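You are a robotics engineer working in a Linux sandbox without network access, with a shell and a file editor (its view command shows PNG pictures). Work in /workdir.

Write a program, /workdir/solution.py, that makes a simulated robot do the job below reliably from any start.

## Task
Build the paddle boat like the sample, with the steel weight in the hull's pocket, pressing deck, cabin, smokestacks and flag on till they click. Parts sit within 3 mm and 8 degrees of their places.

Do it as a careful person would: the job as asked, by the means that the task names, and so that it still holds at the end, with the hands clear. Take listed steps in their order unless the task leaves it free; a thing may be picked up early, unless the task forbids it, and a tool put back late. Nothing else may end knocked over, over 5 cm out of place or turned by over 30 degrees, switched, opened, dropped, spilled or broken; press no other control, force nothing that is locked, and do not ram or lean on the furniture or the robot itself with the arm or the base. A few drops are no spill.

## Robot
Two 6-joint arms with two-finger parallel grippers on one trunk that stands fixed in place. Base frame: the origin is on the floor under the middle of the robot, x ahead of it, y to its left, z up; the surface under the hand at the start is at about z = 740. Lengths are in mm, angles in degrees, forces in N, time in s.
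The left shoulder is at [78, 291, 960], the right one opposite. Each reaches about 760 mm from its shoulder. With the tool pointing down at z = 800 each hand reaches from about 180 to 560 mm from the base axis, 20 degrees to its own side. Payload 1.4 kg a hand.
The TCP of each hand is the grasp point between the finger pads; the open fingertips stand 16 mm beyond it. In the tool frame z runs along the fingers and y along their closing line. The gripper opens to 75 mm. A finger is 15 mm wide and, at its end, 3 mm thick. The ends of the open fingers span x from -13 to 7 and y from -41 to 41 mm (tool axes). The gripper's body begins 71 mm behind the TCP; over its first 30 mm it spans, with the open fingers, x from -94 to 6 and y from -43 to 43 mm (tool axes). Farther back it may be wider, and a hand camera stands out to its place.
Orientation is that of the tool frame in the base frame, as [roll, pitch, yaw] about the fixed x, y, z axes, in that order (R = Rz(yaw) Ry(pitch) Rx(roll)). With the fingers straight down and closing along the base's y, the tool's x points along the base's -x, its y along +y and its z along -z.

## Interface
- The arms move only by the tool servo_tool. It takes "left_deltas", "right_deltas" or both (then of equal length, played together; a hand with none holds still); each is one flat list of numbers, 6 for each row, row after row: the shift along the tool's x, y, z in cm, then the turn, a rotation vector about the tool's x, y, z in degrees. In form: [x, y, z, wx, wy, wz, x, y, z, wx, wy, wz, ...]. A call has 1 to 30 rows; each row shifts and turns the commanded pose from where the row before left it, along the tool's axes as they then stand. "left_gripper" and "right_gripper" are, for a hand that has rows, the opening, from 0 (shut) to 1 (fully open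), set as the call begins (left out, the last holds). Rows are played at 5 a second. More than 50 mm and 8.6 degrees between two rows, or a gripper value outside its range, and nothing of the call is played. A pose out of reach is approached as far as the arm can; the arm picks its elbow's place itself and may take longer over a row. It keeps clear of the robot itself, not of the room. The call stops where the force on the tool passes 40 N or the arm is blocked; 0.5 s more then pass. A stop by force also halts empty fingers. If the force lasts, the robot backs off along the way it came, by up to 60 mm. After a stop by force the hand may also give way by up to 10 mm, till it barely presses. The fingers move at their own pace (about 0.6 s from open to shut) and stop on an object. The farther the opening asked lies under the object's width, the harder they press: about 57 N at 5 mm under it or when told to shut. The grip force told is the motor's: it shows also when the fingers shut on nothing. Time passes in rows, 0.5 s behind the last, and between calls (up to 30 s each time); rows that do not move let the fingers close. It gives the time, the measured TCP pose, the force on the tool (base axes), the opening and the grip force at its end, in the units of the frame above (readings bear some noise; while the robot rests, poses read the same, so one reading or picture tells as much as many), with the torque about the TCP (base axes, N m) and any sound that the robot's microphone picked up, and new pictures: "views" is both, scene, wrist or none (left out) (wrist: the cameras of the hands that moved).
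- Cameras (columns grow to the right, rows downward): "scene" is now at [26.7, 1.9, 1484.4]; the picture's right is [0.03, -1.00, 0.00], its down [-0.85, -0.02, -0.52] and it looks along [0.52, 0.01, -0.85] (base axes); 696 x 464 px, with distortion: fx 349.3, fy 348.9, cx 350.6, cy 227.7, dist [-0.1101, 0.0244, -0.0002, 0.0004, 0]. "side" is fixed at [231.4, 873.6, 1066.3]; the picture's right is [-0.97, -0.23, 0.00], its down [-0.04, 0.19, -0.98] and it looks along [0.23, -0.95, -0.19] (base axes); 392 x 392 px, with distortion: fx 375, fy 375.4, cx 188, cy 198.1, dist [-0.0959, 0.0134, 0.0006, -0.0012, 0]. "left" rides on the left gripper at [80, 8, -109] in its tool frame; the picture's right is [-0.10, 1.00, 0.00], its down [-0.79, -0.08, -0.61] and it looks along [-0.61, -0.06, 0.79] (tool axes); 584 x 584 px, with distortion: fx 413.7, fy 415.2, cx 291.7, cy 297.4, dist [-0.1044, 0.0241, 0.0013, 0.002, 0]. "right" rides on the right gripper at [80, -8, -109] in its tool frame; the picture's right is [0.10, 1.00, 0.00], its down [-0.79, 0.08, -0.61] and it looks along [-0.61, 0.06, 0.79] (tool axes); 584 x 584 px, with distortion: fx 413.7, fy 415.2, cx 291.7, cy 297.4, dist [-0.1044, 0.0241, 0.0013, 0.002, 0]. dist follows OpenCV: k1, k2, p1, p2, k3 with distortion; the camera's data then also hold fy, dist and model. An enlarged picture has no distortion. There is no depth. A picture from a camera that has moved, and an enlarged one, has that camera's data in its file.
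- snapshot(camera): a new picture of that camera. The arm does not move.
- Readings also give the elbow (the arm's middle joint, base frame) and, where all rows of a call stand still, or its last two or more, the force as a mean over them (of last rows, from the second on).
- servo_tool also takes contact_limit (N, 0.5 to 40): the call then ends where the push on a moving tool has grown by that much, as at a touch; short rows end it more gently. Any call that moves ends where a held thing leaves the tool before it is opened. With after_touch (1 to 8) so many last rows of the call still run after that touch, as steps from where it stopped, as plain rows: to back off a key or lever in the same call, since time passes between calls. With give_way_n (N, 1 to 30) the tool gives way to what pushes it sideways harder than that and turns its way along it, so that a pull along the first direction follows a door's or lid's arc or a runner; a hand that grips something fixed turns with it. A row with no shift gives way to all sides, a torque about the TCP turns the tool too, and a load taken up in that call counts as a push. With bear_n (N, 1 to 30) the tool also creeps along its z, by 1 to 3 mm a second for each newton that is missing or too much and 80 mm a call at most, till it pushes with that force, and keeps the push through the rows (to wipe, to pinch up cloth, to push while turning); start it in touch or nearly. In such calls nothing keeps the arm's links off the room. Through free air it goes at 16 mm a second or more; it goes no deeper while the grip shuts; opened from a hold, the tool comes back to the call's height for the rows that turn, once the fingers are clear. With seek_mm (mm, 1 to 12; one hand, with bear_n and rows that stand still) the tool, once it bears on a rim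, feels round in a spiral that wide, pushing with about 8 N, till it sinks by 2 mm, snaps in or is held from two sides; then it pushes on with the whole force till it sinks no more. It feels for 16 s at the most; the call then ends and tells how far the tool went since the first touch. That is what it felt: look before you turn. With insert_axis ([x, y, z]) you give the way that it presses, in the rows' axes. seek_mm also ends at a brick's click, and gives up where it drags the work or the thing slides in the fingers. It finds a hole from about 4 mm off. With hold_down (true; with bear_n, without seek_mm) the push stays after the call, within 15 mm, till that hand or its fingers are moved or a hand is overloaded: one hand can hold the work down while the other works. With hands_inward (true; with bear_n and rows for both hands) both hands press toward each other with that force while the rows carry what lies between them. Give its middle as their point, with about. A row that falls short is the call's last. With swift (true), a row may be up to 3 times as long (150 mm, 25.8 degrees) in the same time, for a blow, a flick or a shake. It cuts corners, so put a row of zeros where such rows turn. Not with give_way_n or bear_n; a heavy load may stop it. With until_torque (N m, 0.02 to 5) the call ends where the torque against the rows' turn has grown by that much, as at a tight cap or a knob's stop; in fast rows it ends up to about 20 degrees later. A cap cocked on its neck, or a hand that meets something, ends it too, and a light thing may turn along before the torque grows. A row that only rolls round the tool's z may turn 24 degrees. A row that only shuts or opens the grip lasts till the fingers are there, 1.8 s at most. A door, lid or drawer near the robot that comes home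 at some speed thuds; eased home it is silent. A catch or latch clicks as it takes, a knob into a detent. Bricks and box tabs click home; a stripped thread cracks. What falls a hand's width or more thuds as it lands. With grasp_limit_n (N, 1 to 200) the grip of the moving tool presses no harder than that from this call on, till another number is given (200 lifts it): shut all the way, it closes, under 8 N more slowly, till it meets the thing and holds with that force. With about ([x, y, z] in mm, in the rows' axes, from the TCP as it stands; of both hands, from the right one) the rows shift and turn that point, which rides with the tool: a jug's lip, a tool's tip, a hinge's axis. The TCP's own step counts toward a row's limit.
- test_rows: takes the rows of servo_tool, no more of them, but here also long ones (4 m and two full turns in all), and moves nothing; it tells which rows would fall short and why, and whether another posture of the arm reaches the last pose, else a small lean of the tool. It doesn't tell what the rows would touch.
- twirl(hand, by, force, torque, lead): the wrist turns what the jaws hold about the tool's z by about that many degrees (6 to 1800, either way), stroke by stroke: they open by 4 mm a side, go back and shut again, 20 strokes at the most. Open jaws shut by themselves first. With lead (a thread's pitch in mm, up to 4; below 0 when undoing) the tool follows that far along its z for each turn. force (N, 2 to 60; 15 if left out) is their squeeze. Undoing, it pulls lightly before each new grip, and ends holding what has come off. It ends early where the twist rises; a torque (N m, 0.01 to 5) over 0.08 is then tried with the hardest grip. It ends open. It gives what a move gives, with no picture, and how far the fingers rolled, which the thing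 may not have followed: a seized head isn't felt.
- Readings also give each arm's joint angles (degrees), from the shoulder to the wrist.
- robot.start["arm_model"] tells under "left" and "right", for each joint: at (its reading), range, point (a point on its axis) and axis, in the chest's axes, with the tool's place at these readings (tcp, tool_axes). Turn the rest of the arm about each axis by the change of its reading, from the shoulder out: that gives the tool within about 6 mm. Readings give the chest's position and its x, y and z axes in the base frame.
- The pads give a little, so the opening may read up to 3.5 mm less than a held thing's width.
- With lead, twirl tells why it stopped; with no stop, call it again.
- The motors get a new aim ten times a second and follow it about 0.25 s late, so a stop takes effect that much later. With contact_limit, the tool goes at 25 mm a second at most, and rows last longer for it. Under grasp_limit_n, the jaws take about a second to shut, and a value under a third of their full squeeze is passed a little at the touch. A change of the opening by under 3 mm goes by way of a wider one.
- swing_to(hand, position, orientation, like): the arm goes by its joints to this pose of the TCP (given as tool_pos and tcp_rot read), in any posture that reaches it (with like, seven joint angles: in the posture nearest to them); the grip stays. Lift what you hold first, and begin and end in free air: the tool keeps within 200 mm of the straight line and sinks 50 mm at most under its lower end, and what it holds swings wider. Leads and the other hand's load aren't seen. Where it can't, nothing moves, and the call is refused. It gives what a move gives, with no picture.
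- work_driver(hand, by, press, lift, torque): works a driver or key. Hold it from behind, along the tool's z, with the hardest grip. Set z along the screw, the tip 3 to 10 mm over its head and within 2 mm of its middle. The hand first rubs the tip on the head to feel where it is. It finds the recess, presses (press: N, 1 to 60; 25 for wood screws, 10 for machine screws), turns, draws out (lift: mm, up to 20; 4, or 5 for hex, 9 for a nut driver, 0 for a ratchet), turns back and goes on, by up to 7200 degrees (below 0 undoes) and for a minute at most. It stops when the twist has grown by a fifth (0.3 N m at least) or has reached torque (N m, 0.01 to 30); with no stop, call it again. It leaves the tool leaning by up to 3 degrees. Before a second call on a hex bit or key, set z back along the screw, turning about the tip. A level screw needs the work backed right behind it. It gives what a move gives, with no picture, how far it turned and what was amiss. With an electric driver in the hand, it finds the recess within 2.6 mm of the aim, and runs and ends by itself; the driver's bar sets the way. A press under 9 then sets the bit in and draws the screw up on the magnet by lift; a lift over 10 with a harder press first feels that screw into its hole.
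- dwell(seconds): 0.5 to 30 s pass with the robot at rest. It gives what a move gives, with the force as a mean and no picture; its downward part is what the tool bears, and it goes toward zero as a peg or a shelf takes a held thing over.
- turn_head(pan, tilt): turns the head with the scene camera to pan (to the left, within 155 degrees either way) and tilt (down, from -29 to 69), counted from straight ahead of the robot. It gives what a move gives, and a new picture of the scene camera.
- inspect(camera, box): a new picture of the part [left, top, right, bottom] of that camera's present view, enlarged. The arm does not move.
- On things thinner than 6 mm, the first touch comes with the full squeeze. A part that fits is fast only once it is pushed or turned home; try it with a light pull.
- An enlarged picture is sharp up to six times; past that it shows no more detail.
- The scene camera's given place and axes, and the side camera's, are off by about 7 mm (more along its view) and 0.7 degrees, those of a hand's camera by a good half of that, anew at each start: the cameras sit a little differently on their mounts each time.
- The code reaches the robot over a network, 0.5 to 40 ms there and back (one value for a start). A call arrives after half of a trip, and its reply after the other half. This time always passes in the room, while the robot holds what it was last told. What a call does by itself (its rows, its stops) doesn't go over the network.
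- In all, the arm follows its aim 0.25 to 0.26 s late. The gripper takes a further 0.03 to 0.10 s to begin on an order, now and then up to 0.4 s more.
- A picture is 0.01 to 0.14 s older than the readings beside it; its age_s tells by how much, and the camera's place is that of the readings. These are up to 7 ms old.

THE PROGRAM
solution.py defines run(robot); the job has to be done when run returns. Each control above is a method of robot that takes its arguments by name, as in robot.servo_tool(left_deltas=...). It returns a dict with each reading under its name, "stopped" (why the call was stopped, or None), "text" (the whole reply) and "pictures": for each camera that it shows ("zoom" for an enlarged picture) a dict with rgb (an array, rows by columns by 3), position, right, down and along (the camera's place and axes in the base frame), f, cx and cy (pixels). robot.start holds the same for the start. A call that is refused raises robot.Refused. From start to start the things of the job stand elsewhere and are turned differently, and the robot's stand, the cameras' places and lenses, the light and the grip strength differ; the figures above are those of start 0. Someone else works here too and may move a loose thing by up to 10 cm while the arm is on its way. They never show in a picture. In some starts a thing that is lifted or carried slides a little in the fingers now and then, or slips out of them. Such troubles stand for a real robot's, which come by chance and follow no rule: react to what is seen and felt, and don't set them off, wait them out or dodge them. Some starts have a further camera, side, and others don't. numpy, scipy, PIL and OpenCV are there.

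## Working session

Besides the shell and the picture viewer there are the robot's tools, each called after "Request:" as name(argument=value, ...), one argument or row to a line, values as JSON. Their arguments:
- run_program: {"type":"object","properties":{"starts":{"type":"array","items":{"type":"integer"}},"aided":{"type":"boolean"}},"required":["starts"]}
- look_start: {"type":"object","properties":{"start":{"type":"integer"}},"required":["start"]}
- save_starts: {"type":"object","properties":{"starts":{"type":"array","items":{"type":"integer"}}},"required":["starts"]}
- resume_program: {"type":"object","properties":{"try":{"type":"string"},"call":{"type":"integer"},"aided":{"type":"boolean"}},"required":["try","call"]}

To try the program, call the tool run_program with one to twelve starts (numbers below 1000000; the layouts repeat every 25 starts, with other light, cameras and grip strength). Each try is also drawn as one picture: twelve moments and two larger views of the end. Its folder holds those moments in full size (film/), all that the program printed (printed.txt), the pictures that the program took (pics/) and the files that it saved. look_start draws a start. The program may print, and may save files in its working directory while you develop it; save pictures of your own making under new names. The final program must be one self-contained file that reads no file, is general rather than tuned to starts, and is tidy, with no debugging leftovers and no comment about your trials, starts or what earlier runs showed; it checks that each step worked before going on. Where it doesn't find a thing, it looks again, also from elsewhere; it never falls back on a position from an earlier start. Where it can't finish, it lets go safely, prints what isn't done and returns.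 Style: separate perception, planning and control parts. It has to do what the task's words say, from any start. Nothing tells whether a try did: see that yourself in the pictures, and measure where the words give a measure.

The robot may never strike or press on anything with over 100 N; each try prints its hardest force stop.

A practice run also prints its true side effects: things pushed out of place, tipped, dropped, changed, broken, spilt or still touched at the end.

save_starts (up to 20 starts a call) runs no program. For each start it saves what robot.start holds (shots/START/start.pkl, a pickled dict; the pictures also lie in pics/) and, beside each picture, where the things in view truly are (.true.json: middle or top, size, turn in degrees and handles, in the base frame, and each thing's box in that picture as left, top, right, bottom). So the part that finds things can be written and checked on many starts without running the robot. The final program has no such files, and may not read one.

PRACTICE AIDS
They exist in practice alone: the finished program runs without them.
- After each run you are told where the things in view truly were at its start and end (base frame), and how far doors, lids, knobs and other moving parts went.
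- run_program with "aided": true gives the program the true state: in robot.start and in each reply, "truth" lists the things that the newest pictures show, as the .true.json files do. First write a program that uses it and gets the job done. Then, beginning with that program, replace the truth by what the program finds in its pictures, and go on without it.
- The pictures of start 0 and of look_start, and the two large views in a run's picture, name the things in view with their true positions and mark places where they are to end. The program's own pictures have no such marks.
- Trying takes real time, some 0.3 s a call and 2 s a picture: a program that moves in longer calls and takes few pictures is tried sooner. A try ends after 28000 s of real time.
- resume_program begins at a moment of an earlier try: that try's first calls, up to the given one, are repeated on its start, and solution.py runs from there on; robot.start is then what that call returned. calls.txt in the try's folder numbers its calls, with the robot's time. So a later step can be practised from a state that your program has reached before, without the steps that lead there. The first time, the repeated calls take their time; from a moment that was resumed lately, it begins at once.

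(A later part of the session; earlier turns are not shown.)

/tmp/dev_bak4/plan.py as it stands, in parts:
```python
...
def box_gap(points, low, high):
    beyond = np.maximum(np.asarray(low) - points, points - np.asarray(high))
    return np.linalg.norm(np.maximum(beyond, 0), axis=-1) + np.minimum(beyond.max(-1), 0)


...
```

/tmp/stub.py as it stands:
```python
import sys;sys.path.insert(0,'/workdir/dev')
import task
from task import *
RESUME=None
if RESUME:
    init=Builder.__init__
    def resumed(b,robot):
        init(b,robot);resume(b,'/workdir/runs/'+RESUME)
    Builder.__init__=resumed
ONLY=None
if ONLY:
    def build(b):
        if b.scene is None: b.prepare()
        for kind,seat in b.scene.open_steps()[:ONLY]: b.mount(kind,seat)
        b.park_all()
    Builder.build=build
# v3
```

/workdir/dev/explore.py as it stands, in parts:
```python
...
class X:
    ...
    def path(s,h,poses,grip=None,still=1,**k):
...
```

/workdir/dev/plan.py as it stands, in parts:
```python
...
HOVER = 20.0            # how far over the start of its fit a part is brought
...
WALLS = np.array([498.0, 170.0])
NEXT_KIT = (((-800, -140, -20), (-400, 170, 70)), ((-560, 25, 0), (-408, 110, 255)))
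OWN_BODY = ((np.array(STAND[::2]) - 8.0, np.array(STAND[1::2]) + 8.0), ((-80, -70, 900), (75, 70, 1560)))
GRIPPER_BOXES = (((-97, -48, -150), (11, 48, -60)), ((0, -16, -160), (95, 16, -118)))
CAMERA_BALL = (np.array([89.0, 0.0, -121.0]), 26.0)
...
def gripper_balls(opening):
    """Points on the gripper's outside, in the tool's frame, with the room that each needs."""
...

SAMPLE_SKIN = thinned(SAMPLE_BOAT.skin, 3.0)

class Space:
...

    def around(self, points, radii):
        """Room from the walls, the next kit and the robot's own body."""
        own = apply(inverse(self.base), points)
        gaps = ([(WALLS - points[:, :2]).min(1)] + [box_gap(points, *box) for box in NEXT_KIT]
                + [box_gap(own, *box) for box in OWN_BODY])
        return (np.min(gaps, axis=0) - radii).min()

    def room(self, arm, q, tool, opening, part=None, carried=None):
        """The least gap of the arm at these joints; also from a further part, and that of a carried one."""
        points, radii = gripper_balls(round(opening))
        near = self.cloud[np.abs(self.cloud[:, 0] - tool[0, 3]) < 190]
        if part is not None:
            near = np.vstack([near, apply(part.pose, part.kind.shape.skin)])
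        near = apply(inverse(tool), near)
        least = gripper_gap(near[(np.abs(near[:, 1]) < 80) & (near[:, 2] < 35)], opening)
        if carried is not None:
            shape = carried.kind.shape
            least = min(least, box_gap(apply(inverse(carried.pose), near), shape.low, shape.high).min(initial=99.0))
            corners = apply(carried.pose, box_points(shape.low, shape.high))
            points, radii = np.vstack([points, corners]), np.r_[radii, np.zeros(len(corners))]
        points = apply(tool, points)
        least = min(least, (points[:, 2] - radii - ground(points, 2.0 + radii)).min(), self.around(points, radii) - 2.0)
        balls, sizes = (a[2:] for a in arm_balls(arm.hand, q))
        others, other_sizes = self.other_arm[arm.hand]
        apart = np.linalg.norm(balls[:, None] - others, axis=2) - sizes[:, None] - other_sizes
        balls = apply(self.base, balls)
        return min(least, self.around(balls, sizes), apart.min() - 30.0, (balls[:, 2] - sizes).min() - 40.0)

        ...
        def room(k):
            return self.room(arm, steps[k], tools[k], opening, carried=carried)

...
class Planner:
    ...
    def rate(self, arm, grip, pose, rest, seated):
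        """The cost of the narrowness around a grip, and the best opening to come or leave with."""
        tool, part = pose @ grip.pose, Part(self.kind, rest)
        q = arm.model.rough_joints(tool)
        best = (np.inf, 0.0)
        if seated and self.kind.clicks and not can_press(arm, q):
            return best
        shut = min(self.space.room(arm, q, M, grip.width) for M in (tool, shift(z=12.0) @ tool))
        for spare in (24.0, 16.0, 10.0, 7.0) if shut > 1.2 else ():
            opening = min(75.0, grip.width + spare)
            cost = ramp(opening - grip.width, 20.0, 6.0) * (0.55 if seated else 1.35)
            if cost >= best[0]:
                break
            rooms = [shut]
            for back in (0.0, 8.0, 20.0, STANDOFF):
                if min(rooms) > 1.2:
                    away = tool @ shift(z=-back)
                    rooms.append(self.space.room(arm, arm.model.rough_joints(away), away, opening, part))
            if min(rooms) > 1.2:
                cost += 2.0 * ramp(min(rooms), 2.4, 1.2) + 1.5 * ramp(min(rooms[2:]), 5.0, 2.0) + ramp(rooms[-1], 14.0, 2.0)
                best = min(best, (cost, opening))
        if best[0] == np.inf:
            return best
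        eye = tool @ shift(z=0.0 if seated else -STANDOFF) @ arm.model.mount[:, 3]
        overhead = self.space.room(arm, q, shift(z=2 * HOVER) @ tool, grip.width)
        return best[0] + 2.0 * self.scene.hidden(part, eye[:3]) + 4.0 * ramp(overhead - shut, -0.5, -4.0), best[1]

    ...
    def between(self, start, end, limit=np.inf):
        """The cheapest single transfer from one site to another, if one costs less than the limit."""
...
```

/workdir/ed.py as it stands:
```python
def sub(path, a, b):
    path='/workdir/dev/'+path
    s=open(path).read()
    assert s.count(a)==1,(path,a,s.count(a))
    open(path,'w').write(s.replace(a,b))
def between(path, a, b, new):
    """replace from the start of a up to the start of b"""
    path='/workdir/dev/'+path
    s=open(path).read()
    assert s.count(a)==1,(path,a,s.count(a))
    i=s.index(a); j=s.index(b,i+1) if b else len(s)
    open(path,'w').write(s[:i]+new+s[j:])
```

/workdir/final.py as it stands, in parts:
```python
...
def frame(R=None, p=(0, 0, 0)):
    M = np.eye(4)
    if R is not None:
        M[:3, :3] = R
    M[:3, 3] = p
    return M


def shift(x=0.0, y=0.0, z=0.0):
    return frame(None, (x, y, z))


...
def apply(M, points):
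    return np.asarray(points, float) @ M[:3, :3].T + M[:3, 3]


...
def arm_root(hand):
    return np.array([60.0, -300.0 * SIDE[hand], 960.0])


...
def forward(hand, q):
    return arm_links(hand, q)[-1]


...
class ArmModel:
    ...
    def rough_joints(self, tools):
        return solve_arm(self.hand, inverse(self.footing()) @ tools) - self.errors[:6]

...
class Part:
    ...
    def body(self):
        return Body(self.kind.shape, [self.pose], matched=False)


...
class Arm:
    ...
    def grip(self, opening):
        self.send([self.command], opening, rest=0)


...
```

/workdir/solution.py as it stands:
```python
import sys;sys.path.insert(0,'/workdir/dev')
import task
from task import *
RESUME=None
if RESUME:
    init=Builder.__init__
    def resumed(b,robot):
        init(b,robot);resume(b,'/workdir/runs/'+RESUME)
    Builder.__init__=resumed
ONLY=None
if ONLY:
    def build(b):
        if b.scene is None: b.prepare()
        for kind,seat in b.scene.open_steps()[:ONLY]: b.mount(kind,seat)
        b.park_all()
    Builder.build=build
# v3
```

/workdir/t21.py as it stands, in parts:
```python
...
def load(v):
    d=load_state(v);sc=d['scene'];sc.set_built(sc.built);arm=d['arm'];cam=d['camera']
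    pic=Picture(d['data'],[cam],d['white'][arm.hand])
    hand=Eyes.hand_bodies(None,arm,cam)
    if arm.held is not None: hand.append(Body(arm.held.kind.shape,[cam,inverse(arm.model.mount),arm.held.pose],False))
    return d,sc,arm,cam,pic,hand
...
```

```bash
cd /workdir; python - <<'E'
from ed import *
sub('plan.py','''OWN_BODY = ((np.array(STAND[::2]) - 8.0, np.array(STAND[1::2]) + 8.0), ((-80, -70, 900), (75, 70, 1560)))
''','''OWN_BODY = (((-400, -439, 0), (166, 439, 864)), ((-80, -70, 900), (75, 70, 1560)))
SHOULDER_RADIUS, SHOULDER_TOP = 60.0, 1015.0
''')
between('plan.py','''    def around(self, points, radii):''','''    def room(self''','''    def around(self, points, radii):
        """Room from the walls and the next kit."""
        return (np.min([(WALLS - points[:, :2]).min(1)] + [box_gap(points, *box) for box in NEXT_KIT], axis=0) - radii).min()

''')
sub('plan.py','''        points = apply(tool, points)
        least = min(least, (points[:, 2]''','''        least = min(least, body_gap(apply(forward(arm.hand, q), points)))
        points = apply(tool, points)
        least = min(least, (points[:, 2]''')
sub('plan.py','''SAMPLE_SKIN = thinned''','''def body_gap(points):
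    """The least distance of points, given in the base frame, from the robot's own stand, mast and shoulders."""
    gaps = [np.maximum(np.linalg.norm((points - arm_root(hand))[:, :2], axis=1) - SHOULDER_RADIUS, points[:, 2] - SHOULDER_TOP)
            for hand in HANDS]
    return np.min(gaps + [box_gap(points, *box) for box in OWN_BODY])


SAMPLE_SKIN = thinned''')
sub('plan.py','''        overhead = self.space.room(arm, q, shift(z=2 * HOVER) @ tool, grip.width)
''','''        lifted = shift(z=2 * HOVER) @ tool
        overhead = self.space.room(arm, arm.model.rough_joints(lifted), lifted, grip.width)
''')
E
cat > t38.py <<'E'
import sys,pickle;sys.path.insert(0,'dev')
from task import *
ALL=[o+('right',43.) for o in pickle.load(open('runs/049_start263/body.pkl','rb'))]+pickle.load(open('runs/050_start263/body.pkl','rb'))
out=[o for o in ALL if 'every row' in o[3] or ("robot's body" in o[3] and 'no clear' in o[3])]
y=np.array(['every' not in o[3] for o in out])
g=np.array([body_gap(apply(o[0],gripper_balls(int(o[5]))[0])) for o in out])
for lo in list(range(-30,31,5)):
    m=(g>=lo)&(g<lo+5);print(lo,(y&m).sum(),(~y&m).sum())
for k in np.argsort(-np.where(y,g,-99))[:14]: print(out[k][0][:3,3],out[k][1],g[k].round(),out[k][5])
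E
python t38.py; sed -n '/def room/,/def clear/p' dev/plan.py
```

```text
-30 65 1
-25 71 2
-20 125 3
-15 184 16
-10 203 39
-5 94 151
0 20 219
5 13 204
10 4 174
15 0 125
20 0 61
25 0 48
30 0 46
[ 219.3 -437.5  814.7] [-45.3 -12.9 157.8  11.6  78.3 -23.5] 14.0 43.0
[ 162.7 -303.1  891.7] [ -9.6  -7.1 137.5  66.4  87.8  10.3] 11.0 43.0
[ 193.7 -291.2  836.2] [ -7.5   6.  139.4  49.8  83.8  10.9] 11.0 43.0
[ 217.6 -401.4  812.3] [-39.9 -18.4 161.9  14.6  73.8 -33.2] 10.0 43.0
[ 133.1 -483.7  797.5] [-72.2  -0.  150.2  18.6  84.9  -1.8] 8.0 43.0
[ 224.1 -291.3  829.9] [ 22.  -30.1 164.1  27.1 119.9  50.8] 7.0 43.0
[ 150.6 -385.5  893. ] [-51.6 -11.3 137.3  62.4  84.7   3.5] 7.0 43.0
[199.6 457.7 783.5] [-64.7   7.6 149.5  21.5  84.5  78.7] 7.0 20.0
[143.9 523.4 810.5] [-72.1  -6.8 155.4   4.5  82.1 -15.6] 6.0 20.0
[ 127.6 -379.7  887.1] [-45.9 -12.  140.2  63.2  91.6  -2.9] 6.0 75.0
[ 139.6 -434.3  896.6] [-22.7 -40.3 155.   58.9 108.1 -95.3] 6.0 43.0
[ 226.8 -440.9  766.7] [-42.6  13.7 144.8  13.5  87.6   2.7] 6.0 43.0
[ 175.4 -317.2  888.9] [ 19.5 -28.7 148.1  70.6 123.2 100.8] 6.0 43.0
[ 117.2 -391.6  887.9] [-18.5   0.9 140.5  66.2 108.  -24.5] 6.0 75.0
    def room(self, arm, q, tool, opening, part=None, carried=None):
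        """The least gap of the arm at these joints; also from a further part, and that of a carried one."""
        points, radii = gripper_balls(round(opening))
        near = self.cloud[np.abs(self.cloud[:, 0] - tool[0, 3]) < 190]
        if part is not None:
            near = np.vstack([near, apply(part.pose, part.kind.shape.skin)])
        near = apply(inverse(tool), near)
        least = gripper_gap(near[(np.abs(near[:, 1]) < 80) & (near[:, 2] < 35)], opening)
        if carried is not None:
            shape = carried.kind.shape
            least = min(least, box_gap(apply(inverse(carried.pose), near), shape.low, shape.high).min(initial=99.0))
            corners = apply(carried.pose, box_points(shape.low, shape.high))
            points, radii = np.vstack([points, corners]), np.r_[radii, np.zeros(len(corners))]
        least = min(least, body_gap(apply(forward(arm.hand, q), points)))
        points = apply(tool, points)
        least = min(least, (points[:, 2] - radii - ground(points, 2.0 + radii)).min(), self.around(points, radii) - 2.0)
        balls, sizes = (a[2:] for a in arm_balls(arm.hand, q))
        others, other_sizes = self.other_arm[arm.hand]
        apart = np.linalg.norm(balls[:, None] - others, axis=2) - sizes[:, None] - other_sizes
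        balls = apply(self.base, balls)
        return min(least, self.around(balls, sizes), apart.min() - 30.0, (balls[:, 2] - sizes).min() - 40.0)

    def clear(self, arm, way, opening, carried, margin):
        def room(k):
            return self.room(arm, steps[k], tools[k], opening, carried=carried)

        needed = np.minimum(room(0) + margin / 80.0 * along, room(-1) + margin / 80.0 * (along[-1] - along)) - 2.0
        order = np.argsort(np.arange(len(steps)) * 0.618 % 1)
        return all(room(k) >= min(margin, needed[k]) for k in order)

    def route(self, arm, goal, opening, carried=None):
        """Legs of joint angles from where the arm is to a goal, as low as a wide margin allows, and that margin."""
        start = arm.angles

        def raised(q, up, back):
            tool = arm.model.tool(q)
            inward = unit((apply(self.base, arm_root(arm.hand)) - tool[:3, 3]) * [1, 1, 0])
            return arm.model.rough_joints(shift(*(back * inward + [0, 0, up])) @ tool)

        heights = [arm.model.tool(q)[2, 3] for q in (start, goal)]
        detours = [[]]
        for back in (0, 40, 110):
            for level in min(heights) + np.array([0, 20, 40, 65, 95, 130, 180]):
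                detours.append([raised(q, max(0, level - z), back) for q, z in zip((start, goal), heights)])
        for up, back in ((60, 0), (100, 60), (0, 0), (40, -60)):
            folded = [np.r_[q[0], PARKED[1:]] for q in (start, goal)]
            detours += [[raised(start, up, back), *turning, raised(goal, up, back)] for turning in (folded[:1], folded[1:], folded)]
        ways = [[start, *detour, goal] for detour in detours if joint_margin(np.array(detour or [PARKED])).min() > 1.0]
        for margin in MARGINS:
            for way in ways:
                way = [start] + [b for a, b in zip(way, way[1:]) if np.abs(b - a).max() > 0.7]
                if self.clear(arm, way, opening, carried, margin):
                    return [list(np.linspace(a, b, 9)[1:]) for a, b in zip(way, way[1:])] or [[goal]], margin
        raise Setback("there is no free way")


def hand_costs(arm, tools, rise, fine):
    """How awkward it is to hold each tool pose, the standoff behind it and a pose above it; infinite where it can't be.

    For fine work, a stretched arm counts for more."""
    marks = tools[..., None, :3, 3] + np.einsum("...ij,kj->...ki", tools[..., :3, :3], HAND_MARKS[:, :3])
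    room = np.minimum(marks[..., 2] - ground(marks), WALLS[1] - marks[..., 1]) - HAND_MARKS[:, 3]
    free = (room.min(-1) > 0) & (tools[..., 2, 2] < -0.5)
    costs, tools = np.full(free.shape, np.inf), tools[free]
    q = np.array([arm.model.rough_joints(M) for M in (tools, tools @ shift(z=-STANDOFF), shift(z=rise) @ tools)])
    margin, elbow = joint_margin(q).min(0), q[..., 2].min(0)
    cost = (0.6 * ramp(margin, 14.0, 2.0) + 1.2 * ramp(elbow, 65.0, 25.0) + fine * 3.0 * ramp(elbow, 52.0, 28.0) ** 2
            + (q[0, :, 5] / 170.0) ** 2 + ((q[0, :, 4] - 90.0) / 60.0) ** 2
            + (np.degrees(np.arccos(-np.maximum(tools[:, 2, 2], -1))) / 60.0) ** 2)
    costs[free] = np.where(margin > 2.0, cost, np.inf)
    return costs


@dataclass(eq=False)
class Site:
    """Where a transfer can begin or end."""
    pose: np.ndarray        # of the part at rest
    held: np.ndarray        # its poses in the hand there, by grip and variant, relative to that
    costs: np.ndarray       # of these
    seated: bool = False


@dataclass(eq=False)
class Stop:
    """One end of a transfer."""
    cost: float
    pose: np.ndarray = None     # of the part in the hand, turned so that the grip applies
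    opening: float = 0.0        # that has room there
    rest: np.ndarray = None     # the part's pose without the hand


@dataclass(eq=False)
class Transfer:
    cost: float
    arm: "Arm"
    grip: Grip
    pick: Stop
    drop: Stop
    final: bool


class Planner:
    """Chooses the hand and the grip for one part, with stops on the board between grips where one won't do."""

    def __init__(self, scene, arms, part, failed=()):
        self.scene, self.arms, self.part, self.kind = scene, arms, part, part.kind
        self.space = Space(scene, arms, without=part)
        self.grips = grips(self.kind)
        self.grip_poses = np.array([grip.pose for grip in self.grips])
        self.grip_costs = np.array([[grip.cost for grip in self.grips]] * len(arms))
        for transfer in failed:
            alike = np.einsum("gij,ij->g", self.grip_poses[:, :3, :3], transfer.grip.pose[:3, :3]) > 2.9
            self.grip_costs[arms.index(transfer.arm), alike] += 0.4
        self.failed, self.stops = failed, {}

    def lying(self, pose):
        skews = np.array(self.kind.skews)
        held = both(self.kind.twins, [turn(2, skew) for skew in skews])
        return Site(pose, held[None], np.tile(np.abs(skews) / 6.0, len(self.kind.twins))[None])

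    def landing(self, pose, rest_index):
        held, leans = landings(self.kind, rest_index)
        failures = sum(gap(pose, transfer.drop.rest)[0] < 40.0 for transfer in self.failed)
        return Site(pose, held, leans / 20.0 + 0.6 * failures)

    def seat(self, pose):
        tilts = tilt_of(self.grip_poses)
        usable = np.array([grip.firm for grip in self.grips]) | started(self.part, pose)
        costs = np.where(usable, (tilts / 32.0) ** 2 + 0.02 * np.maximum(0, -tilts), np.inf)
        return Site(pose, self.kind.twins[None], costs[:, None], seated=True)

    def rough_costs(self, site, wanted=True):
        """By arm, grip and variant, without a look at the things around; only for the arms' grips that are wanted."""
        size = (len(self.grips), site.held.shape[1])
        costs = np.full((len(self.arms), *size), np.inf)
        for arm, own, rows in zip(self.arms, costs, np.broadcast_to(wanted, costs.shape[:2])):
            tools = site.pose @ np.broadcast_to(site.held, (*size, 4, 4))[rows] @ self.grip_poses[rows, None]
            own[rows] = hand_costs(arm, tools, HOVER + (self.kind.lead if site.seated else HOVER), site.seated)
        return costs + site.costs

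    def stop(self, site, hand, row, costs):
        """The best variant for an arm's grip at a site, with the room around the hand taken into account."""
        if (site, hand, row) not in self.stops:
            best = Stop(np.inf)
            for k in np.argsort(costs)[:14]:
                if costs[k] < best.cost:
                    pose = site.pose @ site.held[row % len(site.held), k]
                    rest = site.pose @ self.kind.twins[k * len(self.kind.twins) // len(costs)]
                    cost, opening = self.rate(self.arms[hand], self.grips[row], pose, rest, site.seated)
                    best = min(best, Stop(cost + costs[k], pose, opening, rest), key=lambda stop: stop.cost)
            self.stops[site, hand, row] = best
        return self.stops[site, hand, row]

    def rate(self, arm, grip, pose, rest, seated):
        """The cost of the narrowness around a grip, and the best opening to come or leave with."""
        tool, part = pose @ grip.pose, Part(self.kind, rest)
        q = arm.model.rough_joints(tool)
        best = (np.inf, 0.0)
        if seated and self.kind.clicks and not can_press(arm, q):
            return best
        shut = min(self.space.room(arm, q, M, grip.width) for M in (tool, shift(z=12.0) @ tool))
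        for spare in (24.0, 16.0, 10.0, 7.0) if shut > 1.2 else ():
            opening = min(75.0, grip.width + spare)
            cost = ramp(opening - grip.width, 20.0, 6.0) * (0.55 if seated else 1.35)
            if cost >= best[0]:
                break
            rooms = [shut]
            for back in (0.0, 8.0, 20.0, STANDOFF):
                if min(rooms) > 1.2:
                    away = tool @ shift(z=-back)
                    rooms.append(self.space.room(arm, arm.model.rough_joints(away), away, opening, part))
            if min(rooms) > 1.2:
                cost += 2.0 * ramp(min(rooms), 2.4, 1.2) + 1.5 * ramp(min(rooms[2:]), 5.0, 2.0) + ramp(rooms[-1], 14.0, 2.0)
                best = min(best, (cost, opening))
        if best[0] == np.inf:
            return best
        eye = tool @ shift(z=0.0 if seated else -STANDOFF) @ arm.model.mount[:, 3]
        lifted = shift(z=2 * HOVER) @ tool
        overhead = self.space.room(arm, arm.model.rough_joints(lifted), lifted, grip.width)
        return best[0] + 2.0 * self.scene.hidden(part, eye[:3]) + 4.0 * ramp(overhead - shut, -0.5, -4.0), best[1]

    def true_costs(self, site):
        """By arm and grip."""
        costs = self.rough_costs(site)
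        return np.array([[self.stop(site, hand, row, own).cost for row, own in enumerate(rows)] for hand, rows in enumerate(costs)])

    def between(self, start, end, limit=np.inf):
        """The cheapest single transfer from one site to another, if one costs less than the limit."""
        picks, drops = self.rough_costs(start), self.rough_costs(end)
        least, best = self.grip_costs + picks.min(2) + drops.min(2), None
        for hand, row in sorted(np.argwhere(least < limit).tolist(), key=lambda index: least[tuple(index)]):
            if least[hand, row] >= limit:
                break
            pick = self.stop(start, hand, row, picks[hand, row])
            if self.grip_costs[hand, row] + pick.cost + drops[hand, row].min() < limit:
                drop = self.stop(end, hand, row, drops[hand, row])
                if self.grip_costs[hand, row] + pick.cost + drop.cost < limit:
                    limit = self.grip_costs[hand, row] + pick.cost + drop.cost
                    best = Transfer(limit, self.arms[hand], self.grips[row], pick, drop, end.seated)
        return best

    def open_sites(self, rest_indices):
        """Where the part can be set down, on open stretches of the board."""
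        shape, sites = self.kind.shape, []
        for x in np.arange(-240.0, 230.0, 52.0):
            for y in (-95.0, -55.0, 0.0, 45.0):
                near = self.space.cloud[np.linalg.norm(self.space.cloud[:, :2] - [x, y], axis=1) < shape.radius + 30] * [1, 1, 0]
                for index in rest_indices:
                    lying = apply(self.kind.rests[index], shape.vertices - shape.centre)
                    low, high = lying.min(0), lying.max(0)
                    for yaw in self.kind.headings(self.kind.rests[index])[::2]:
                        place = shift(x, y, -low[2]) @ turn(2, yaw)
                        if (within(BOARD, apply(place, lying), -8.0).all()
                                and box_gap(apply(inverse(place), near), low, high).min(initial=99.0) > 22):
                            sites.append(self.landing(place @ self.kind.rests[index] @ shift(*-shape.centre), index))
        return sites

    def transfer(self, seat):
        """The next transfer of the part on its way to a seat."""
        start, end = self.lying(self.part.pose), self.seat(seat)
        best = self.between(start, end)
        limit = np.inf if best is None else best.cost - REGRASP_COST
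        if limit < 1.5 or best is not None and started(self.part, seat):
            return best
        sites = self.open_sites([0])
        stood = [self.lying(site.pose) for site in sites]
        ways = np.array([sum(np.linalg.norm((site.pose - pose)[:2, 3]) for pose in (start.pose, seat)) / 1500.0 for site in sites])
        rests = ways + self.least_through(self.grip_costs + self.true_costs(end), stood)

        def to_seat(k, limit):
            last = self.between(stood[k], end, limit - ways[k])
            return last.cost + ways[k] if last else np.inf

        return self.through(start, sites, rests, to_seat, limit)[0] or best or self.fetch(start, sites, rests, to_seat)

    def least_through(self, costs, sites):
        """For each site, the least sum of a grip's cost elsewhere and its rough cost there."""
        return np.array([(costs + self.rough_costs(site, costs < np.inf).min(2)).min() for site in sites])

    def through(self, start, sites, rests, going_on, limit=np.inf):
        """The best transfer from a start to one of some sites, if there is one under the limit, and the whole way's cost.

        For going on from each site, rests holds the least cost and going_on works out the true one."""
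        best, least = None, rests + self.least_through(self.grip_costs + self.true_costs(start), sites)
        for k in np.argsort(least)[:30]:
            rest = going_on(k, limit) if least[k] < limit else np.inf
            first = rest < limit and self.between(start, sites[k], limit - rest)
            if first:
                best, limit = first, first.cost + rest - 0.3
        return best, limit

    def fetch(self, start, uprights, rests, to_seat):
        """A transfer that only lays the part where it can be stood up next."""
        onward = np.min([self.grip_costs + self.rough_costs(uprights[k]).min(2) + rests[k] for k in np.argsort(rests)[:60]], axis=0)
        sites = self.open_sites(range(1, len(self.kind.rests)))
        laid_down = [self.lying(site.pose) for site in sites]
        best, _ = self.through(start, sites, self.least_through(onward, laid_down),
                               lambda k, limit: self.through(laid_down[k], uprights, rests, to_seat, limit)[1])
        if best is None:
            raise Setback(f"no grip reaches the {self.kind.name}")
        return best

    def set_aside(self, transfer):
        """A stop nearby where the part in the hand can be put down again."""
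        hand, row = self.arms.index(transfer.arm), self.grips.index(transfer.grip)
        wanted = np.arange(len(self.grips)) == row
        options = [(np.linalg.norm((site.pose - transfer.arm.tool)[:3, 3]) / 300.0, self.rough_costs(site, wanted)[hand, row], site)
                   for site in self.open_sites([0])]
        for _, costs, site in sorted(options, key=lambda option: option[0] + option[1].min())[:20]:
            stop = self.stop(site, hand, row, costs)
            if stop.cost < np.inf:
                return stop
        return transfer.pick


def can_press(arm, q):
    return joint_margin(q + push_offset(arm.hand, q, (0, 0, 8), np.array([0, 0, -PRESS_FORCE]))) > -4.0


def corner_starts(space, arm, seat):
    """Poses for the held box that dip one corner into its fit, each with the signs of that corner; best first.

    The box tends to be nearer to the camera than it looks, so a corner on that side is set down farther inside."""
    part, view, found = arm.held, unit((seat[:3, 3] - arm.eye) * [1, 1, 0]), []
    for x, y, extra in product((-1, 1), (-1, 1), (0.0, 3.0, 6.0)):
        corner = seat[:3, 3] + part.kind.shape.high * [x, y, -1]
        inward = (3.0 + extra * np.abs(view)) * [-x, -y, 0]
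        pose = shift(*(corner + inward)) @ turn(1, 6.0 * x) @ turn(0, -9.0 * y) @ shift(*-corner) @ seat
        tool = pose @ inverse(part.pose)
        cost = hand_costs(arm, tool[None], 15.0, True)[0] + abs(extra - 3.5 * (inward @ view > 0)) / 3.0
        if cost < np.inf:
            room = space.room(arm, arm.model.rough_joints(tool), shift(z=2.0) @ tool, arm.opening)
            found.append((cost + 3.0 * ramp(room, 2.0, -1.0), x, y, pose))
    return [start[1:] for start in sorted(found, key=lambda start: start[0])]


def viewpoints(space, arm, target, distance, margin):
    """Joint angles from which the hand's camera has a target in clear view, with the camera's direction; best first."""
    outward = target - apply(space.base, arm_root(arm.hand))
    bearing = np.degrees(np.arctan2(outward[1], outward[0]))
    aim = apply(arm.model.mount, distance * unit([0, -0.27, 1]))
    found = []
    for tilt in range(-10, 51, 15):
        for roll in range(-90, 91, 30):
            for further in (0, 70, 160):
                R = turn(2, bearing) @ turn(1, -tilt) @ turn(2, roll) @ TOOL_DOWN
                ray = unit(R[:3, :3] @ (aim - arm.model.mount[:3, 3]))
                tool = shift(*(target - apply(R, aim) - further * ray)) @ R
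                q = arm.model.rough_joints(tool)
                if joint_margin(q) > 6 and ray[2] < -0.4 and space.room(arm, q, tool, 75.0) > margin:
                    found.append((further / 80.0 + (roll / 120.0) ** 2 + 3 * (1 + ray[2]), q, ray))
                    break
    return [(q, ray) for _, q, ray in sorted(found, key=lambda view: view[0])]


class Aim:
    """Where to try a fit next. The camera may misjudge its place, mostly along the view; each miss narrows that down."""

    def __init__(self, view, play):
        self.spots = np.stack(np.meshgrid(*[np.linspace(-3.0, 3.0, 31)] * 2), -1).reshape(-1, 2)
        along = self.spots @ unit(view[:2])
        self.odds = (1 + along ** 2 / 1.8 + ((self.spots ** 2).sum(1) - along ** 2) / 0.6) ** -2.5
        self.play = play

    def chances(self, spot, blur):
        return ramp(np.linalg.norm(self.spots - spot, ord=4, axis=1), self.play + blur, self.play - blur)

    def best(self):
        return max(self.spots, key=lambda spot: self.odds @ self.chances(spot, 0.6))

    def missed(self, spot):
        self.odds = self.odds * (1 - 0.85 * self.chances(spot, 0.3))
```

```bash
cd /workdir; python - <<'E'
from ed import *
sub('plan.py','''OWN_BODY = (((-400, -439, 0), (166, 439, 864)), ((-80, -70, 900), (75, 70, 1560)))
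SHOULDER_RADIUS, SHOULDER_TOP = 60.0, 1015.0
''','''# What the robot keeps its hands out of, in the base frame.
TRUNK, MAST = ((-400, -442, 0), (169, 442, 867)), ((-80, -70, 860), (75, 70, 1560))
SHOULDER_RADIUS, SHOULDER_TOP = 64.0, 1018.0
''')
sub('plan.py','[box_gap(points, *box) for box in OWN_BODY])','[box_gap(points, *TRUNK), box_gap(points, *MAST)])')
sub('plan.py',"from the robot's own stand, mast and shoulders","from the robot's own trunk, mast and shoulders")
sub('plan.py','''        balls = apply(self.base, balls)
        return min(least, self.around(balls, sizes), apart.min() - 30.0, (balls[:, 2] - sizes).min() - 40.0)
''','''        least = min(least, apart.min() - 30.0, (box_gap(balls, *MAST) - sizes).min())
        balls = apply(self.base, balls)
        return min(least, self.around(balls, sizes), (balls[:, 2] - sizes).min() - 40.0)
''')
E
python t31.py '036_start227' '037_start238' '037_start240' '037_start245' '036_start223' '037_start243' '048*' '046*' 2>&1 | cut -c1-200
```

```text
036_start227 87 steel weight: right 1.50 final True w 18 -> right 1.10 True 18
037_start238 153 life ring: right 1.32 final True w 28 -> right 0.92 True 28
      307 smokestack: right 0.55 final True w 19 -> right 0.15 True 19
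      332 smokestack: right 0.64 final True w 19 -> right 0.16 True 19
      356 smokestack: right 0.92 final True w 19 -> right 0.12 True 19
      381 smokestack: right 1.05 final True w 19 -> right 0.12 True 19
      406 smokestack: right 1.32 final True w 19 -> right 0.12 True 19
      430 smokestack: right 1.45 final True w 19 -> right 0.12 True 19
      455 smokestack: right 1.72 final True w 19 -> right 0.09 True 19
      479 smokestack: right 1.85 final True w 19 -> right 0.15 True 19
037_start240 
037_start245 205 flag: right 1.49 final True w 16 -> right 0.56 True 16
036_start223 248 flag: right 2.17 final False w 16 -> right 1.78 False 16
037_start243 140 life ring: left 3.10 final True w 28 -> left 3.27 True 28
048_start263 261 smokestack: right 0.58 final True w 19 -> right 0.09 True 19
      264 smokestack: right 0.98 final True w 19 -> right 0.09 True 19
      267 smokestack: right 1.01 final True w 19 -> right 0.09 True 19
      270 smokestack: right 1.38 final True w 19 -> right 0.09 True 19
      273 smokestack: right 1.41 final True w 19 -> right 0.09 True 19
      276 smokestack: right 1.50 final True w 19 -> right 0.09 True 19
046_start252 26 steel weight: right 9.19 final False w 18 -> right 8.93 False 18
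      188 smokestack: right 0.40 final True w 19 -> right 0.00 True 19
```

```bash
cd /workdir; cp -r dev /tmp/dev_bak9; cp /tmp/stub.py solution.py; sed -i 's/^ONLY=None/ONLY=0/' solution.py; head -12 solution.py | tail -4
```

```text
    Builder.__init__=resumed
ONLY=0
if ONLY:
    def build(b):
```

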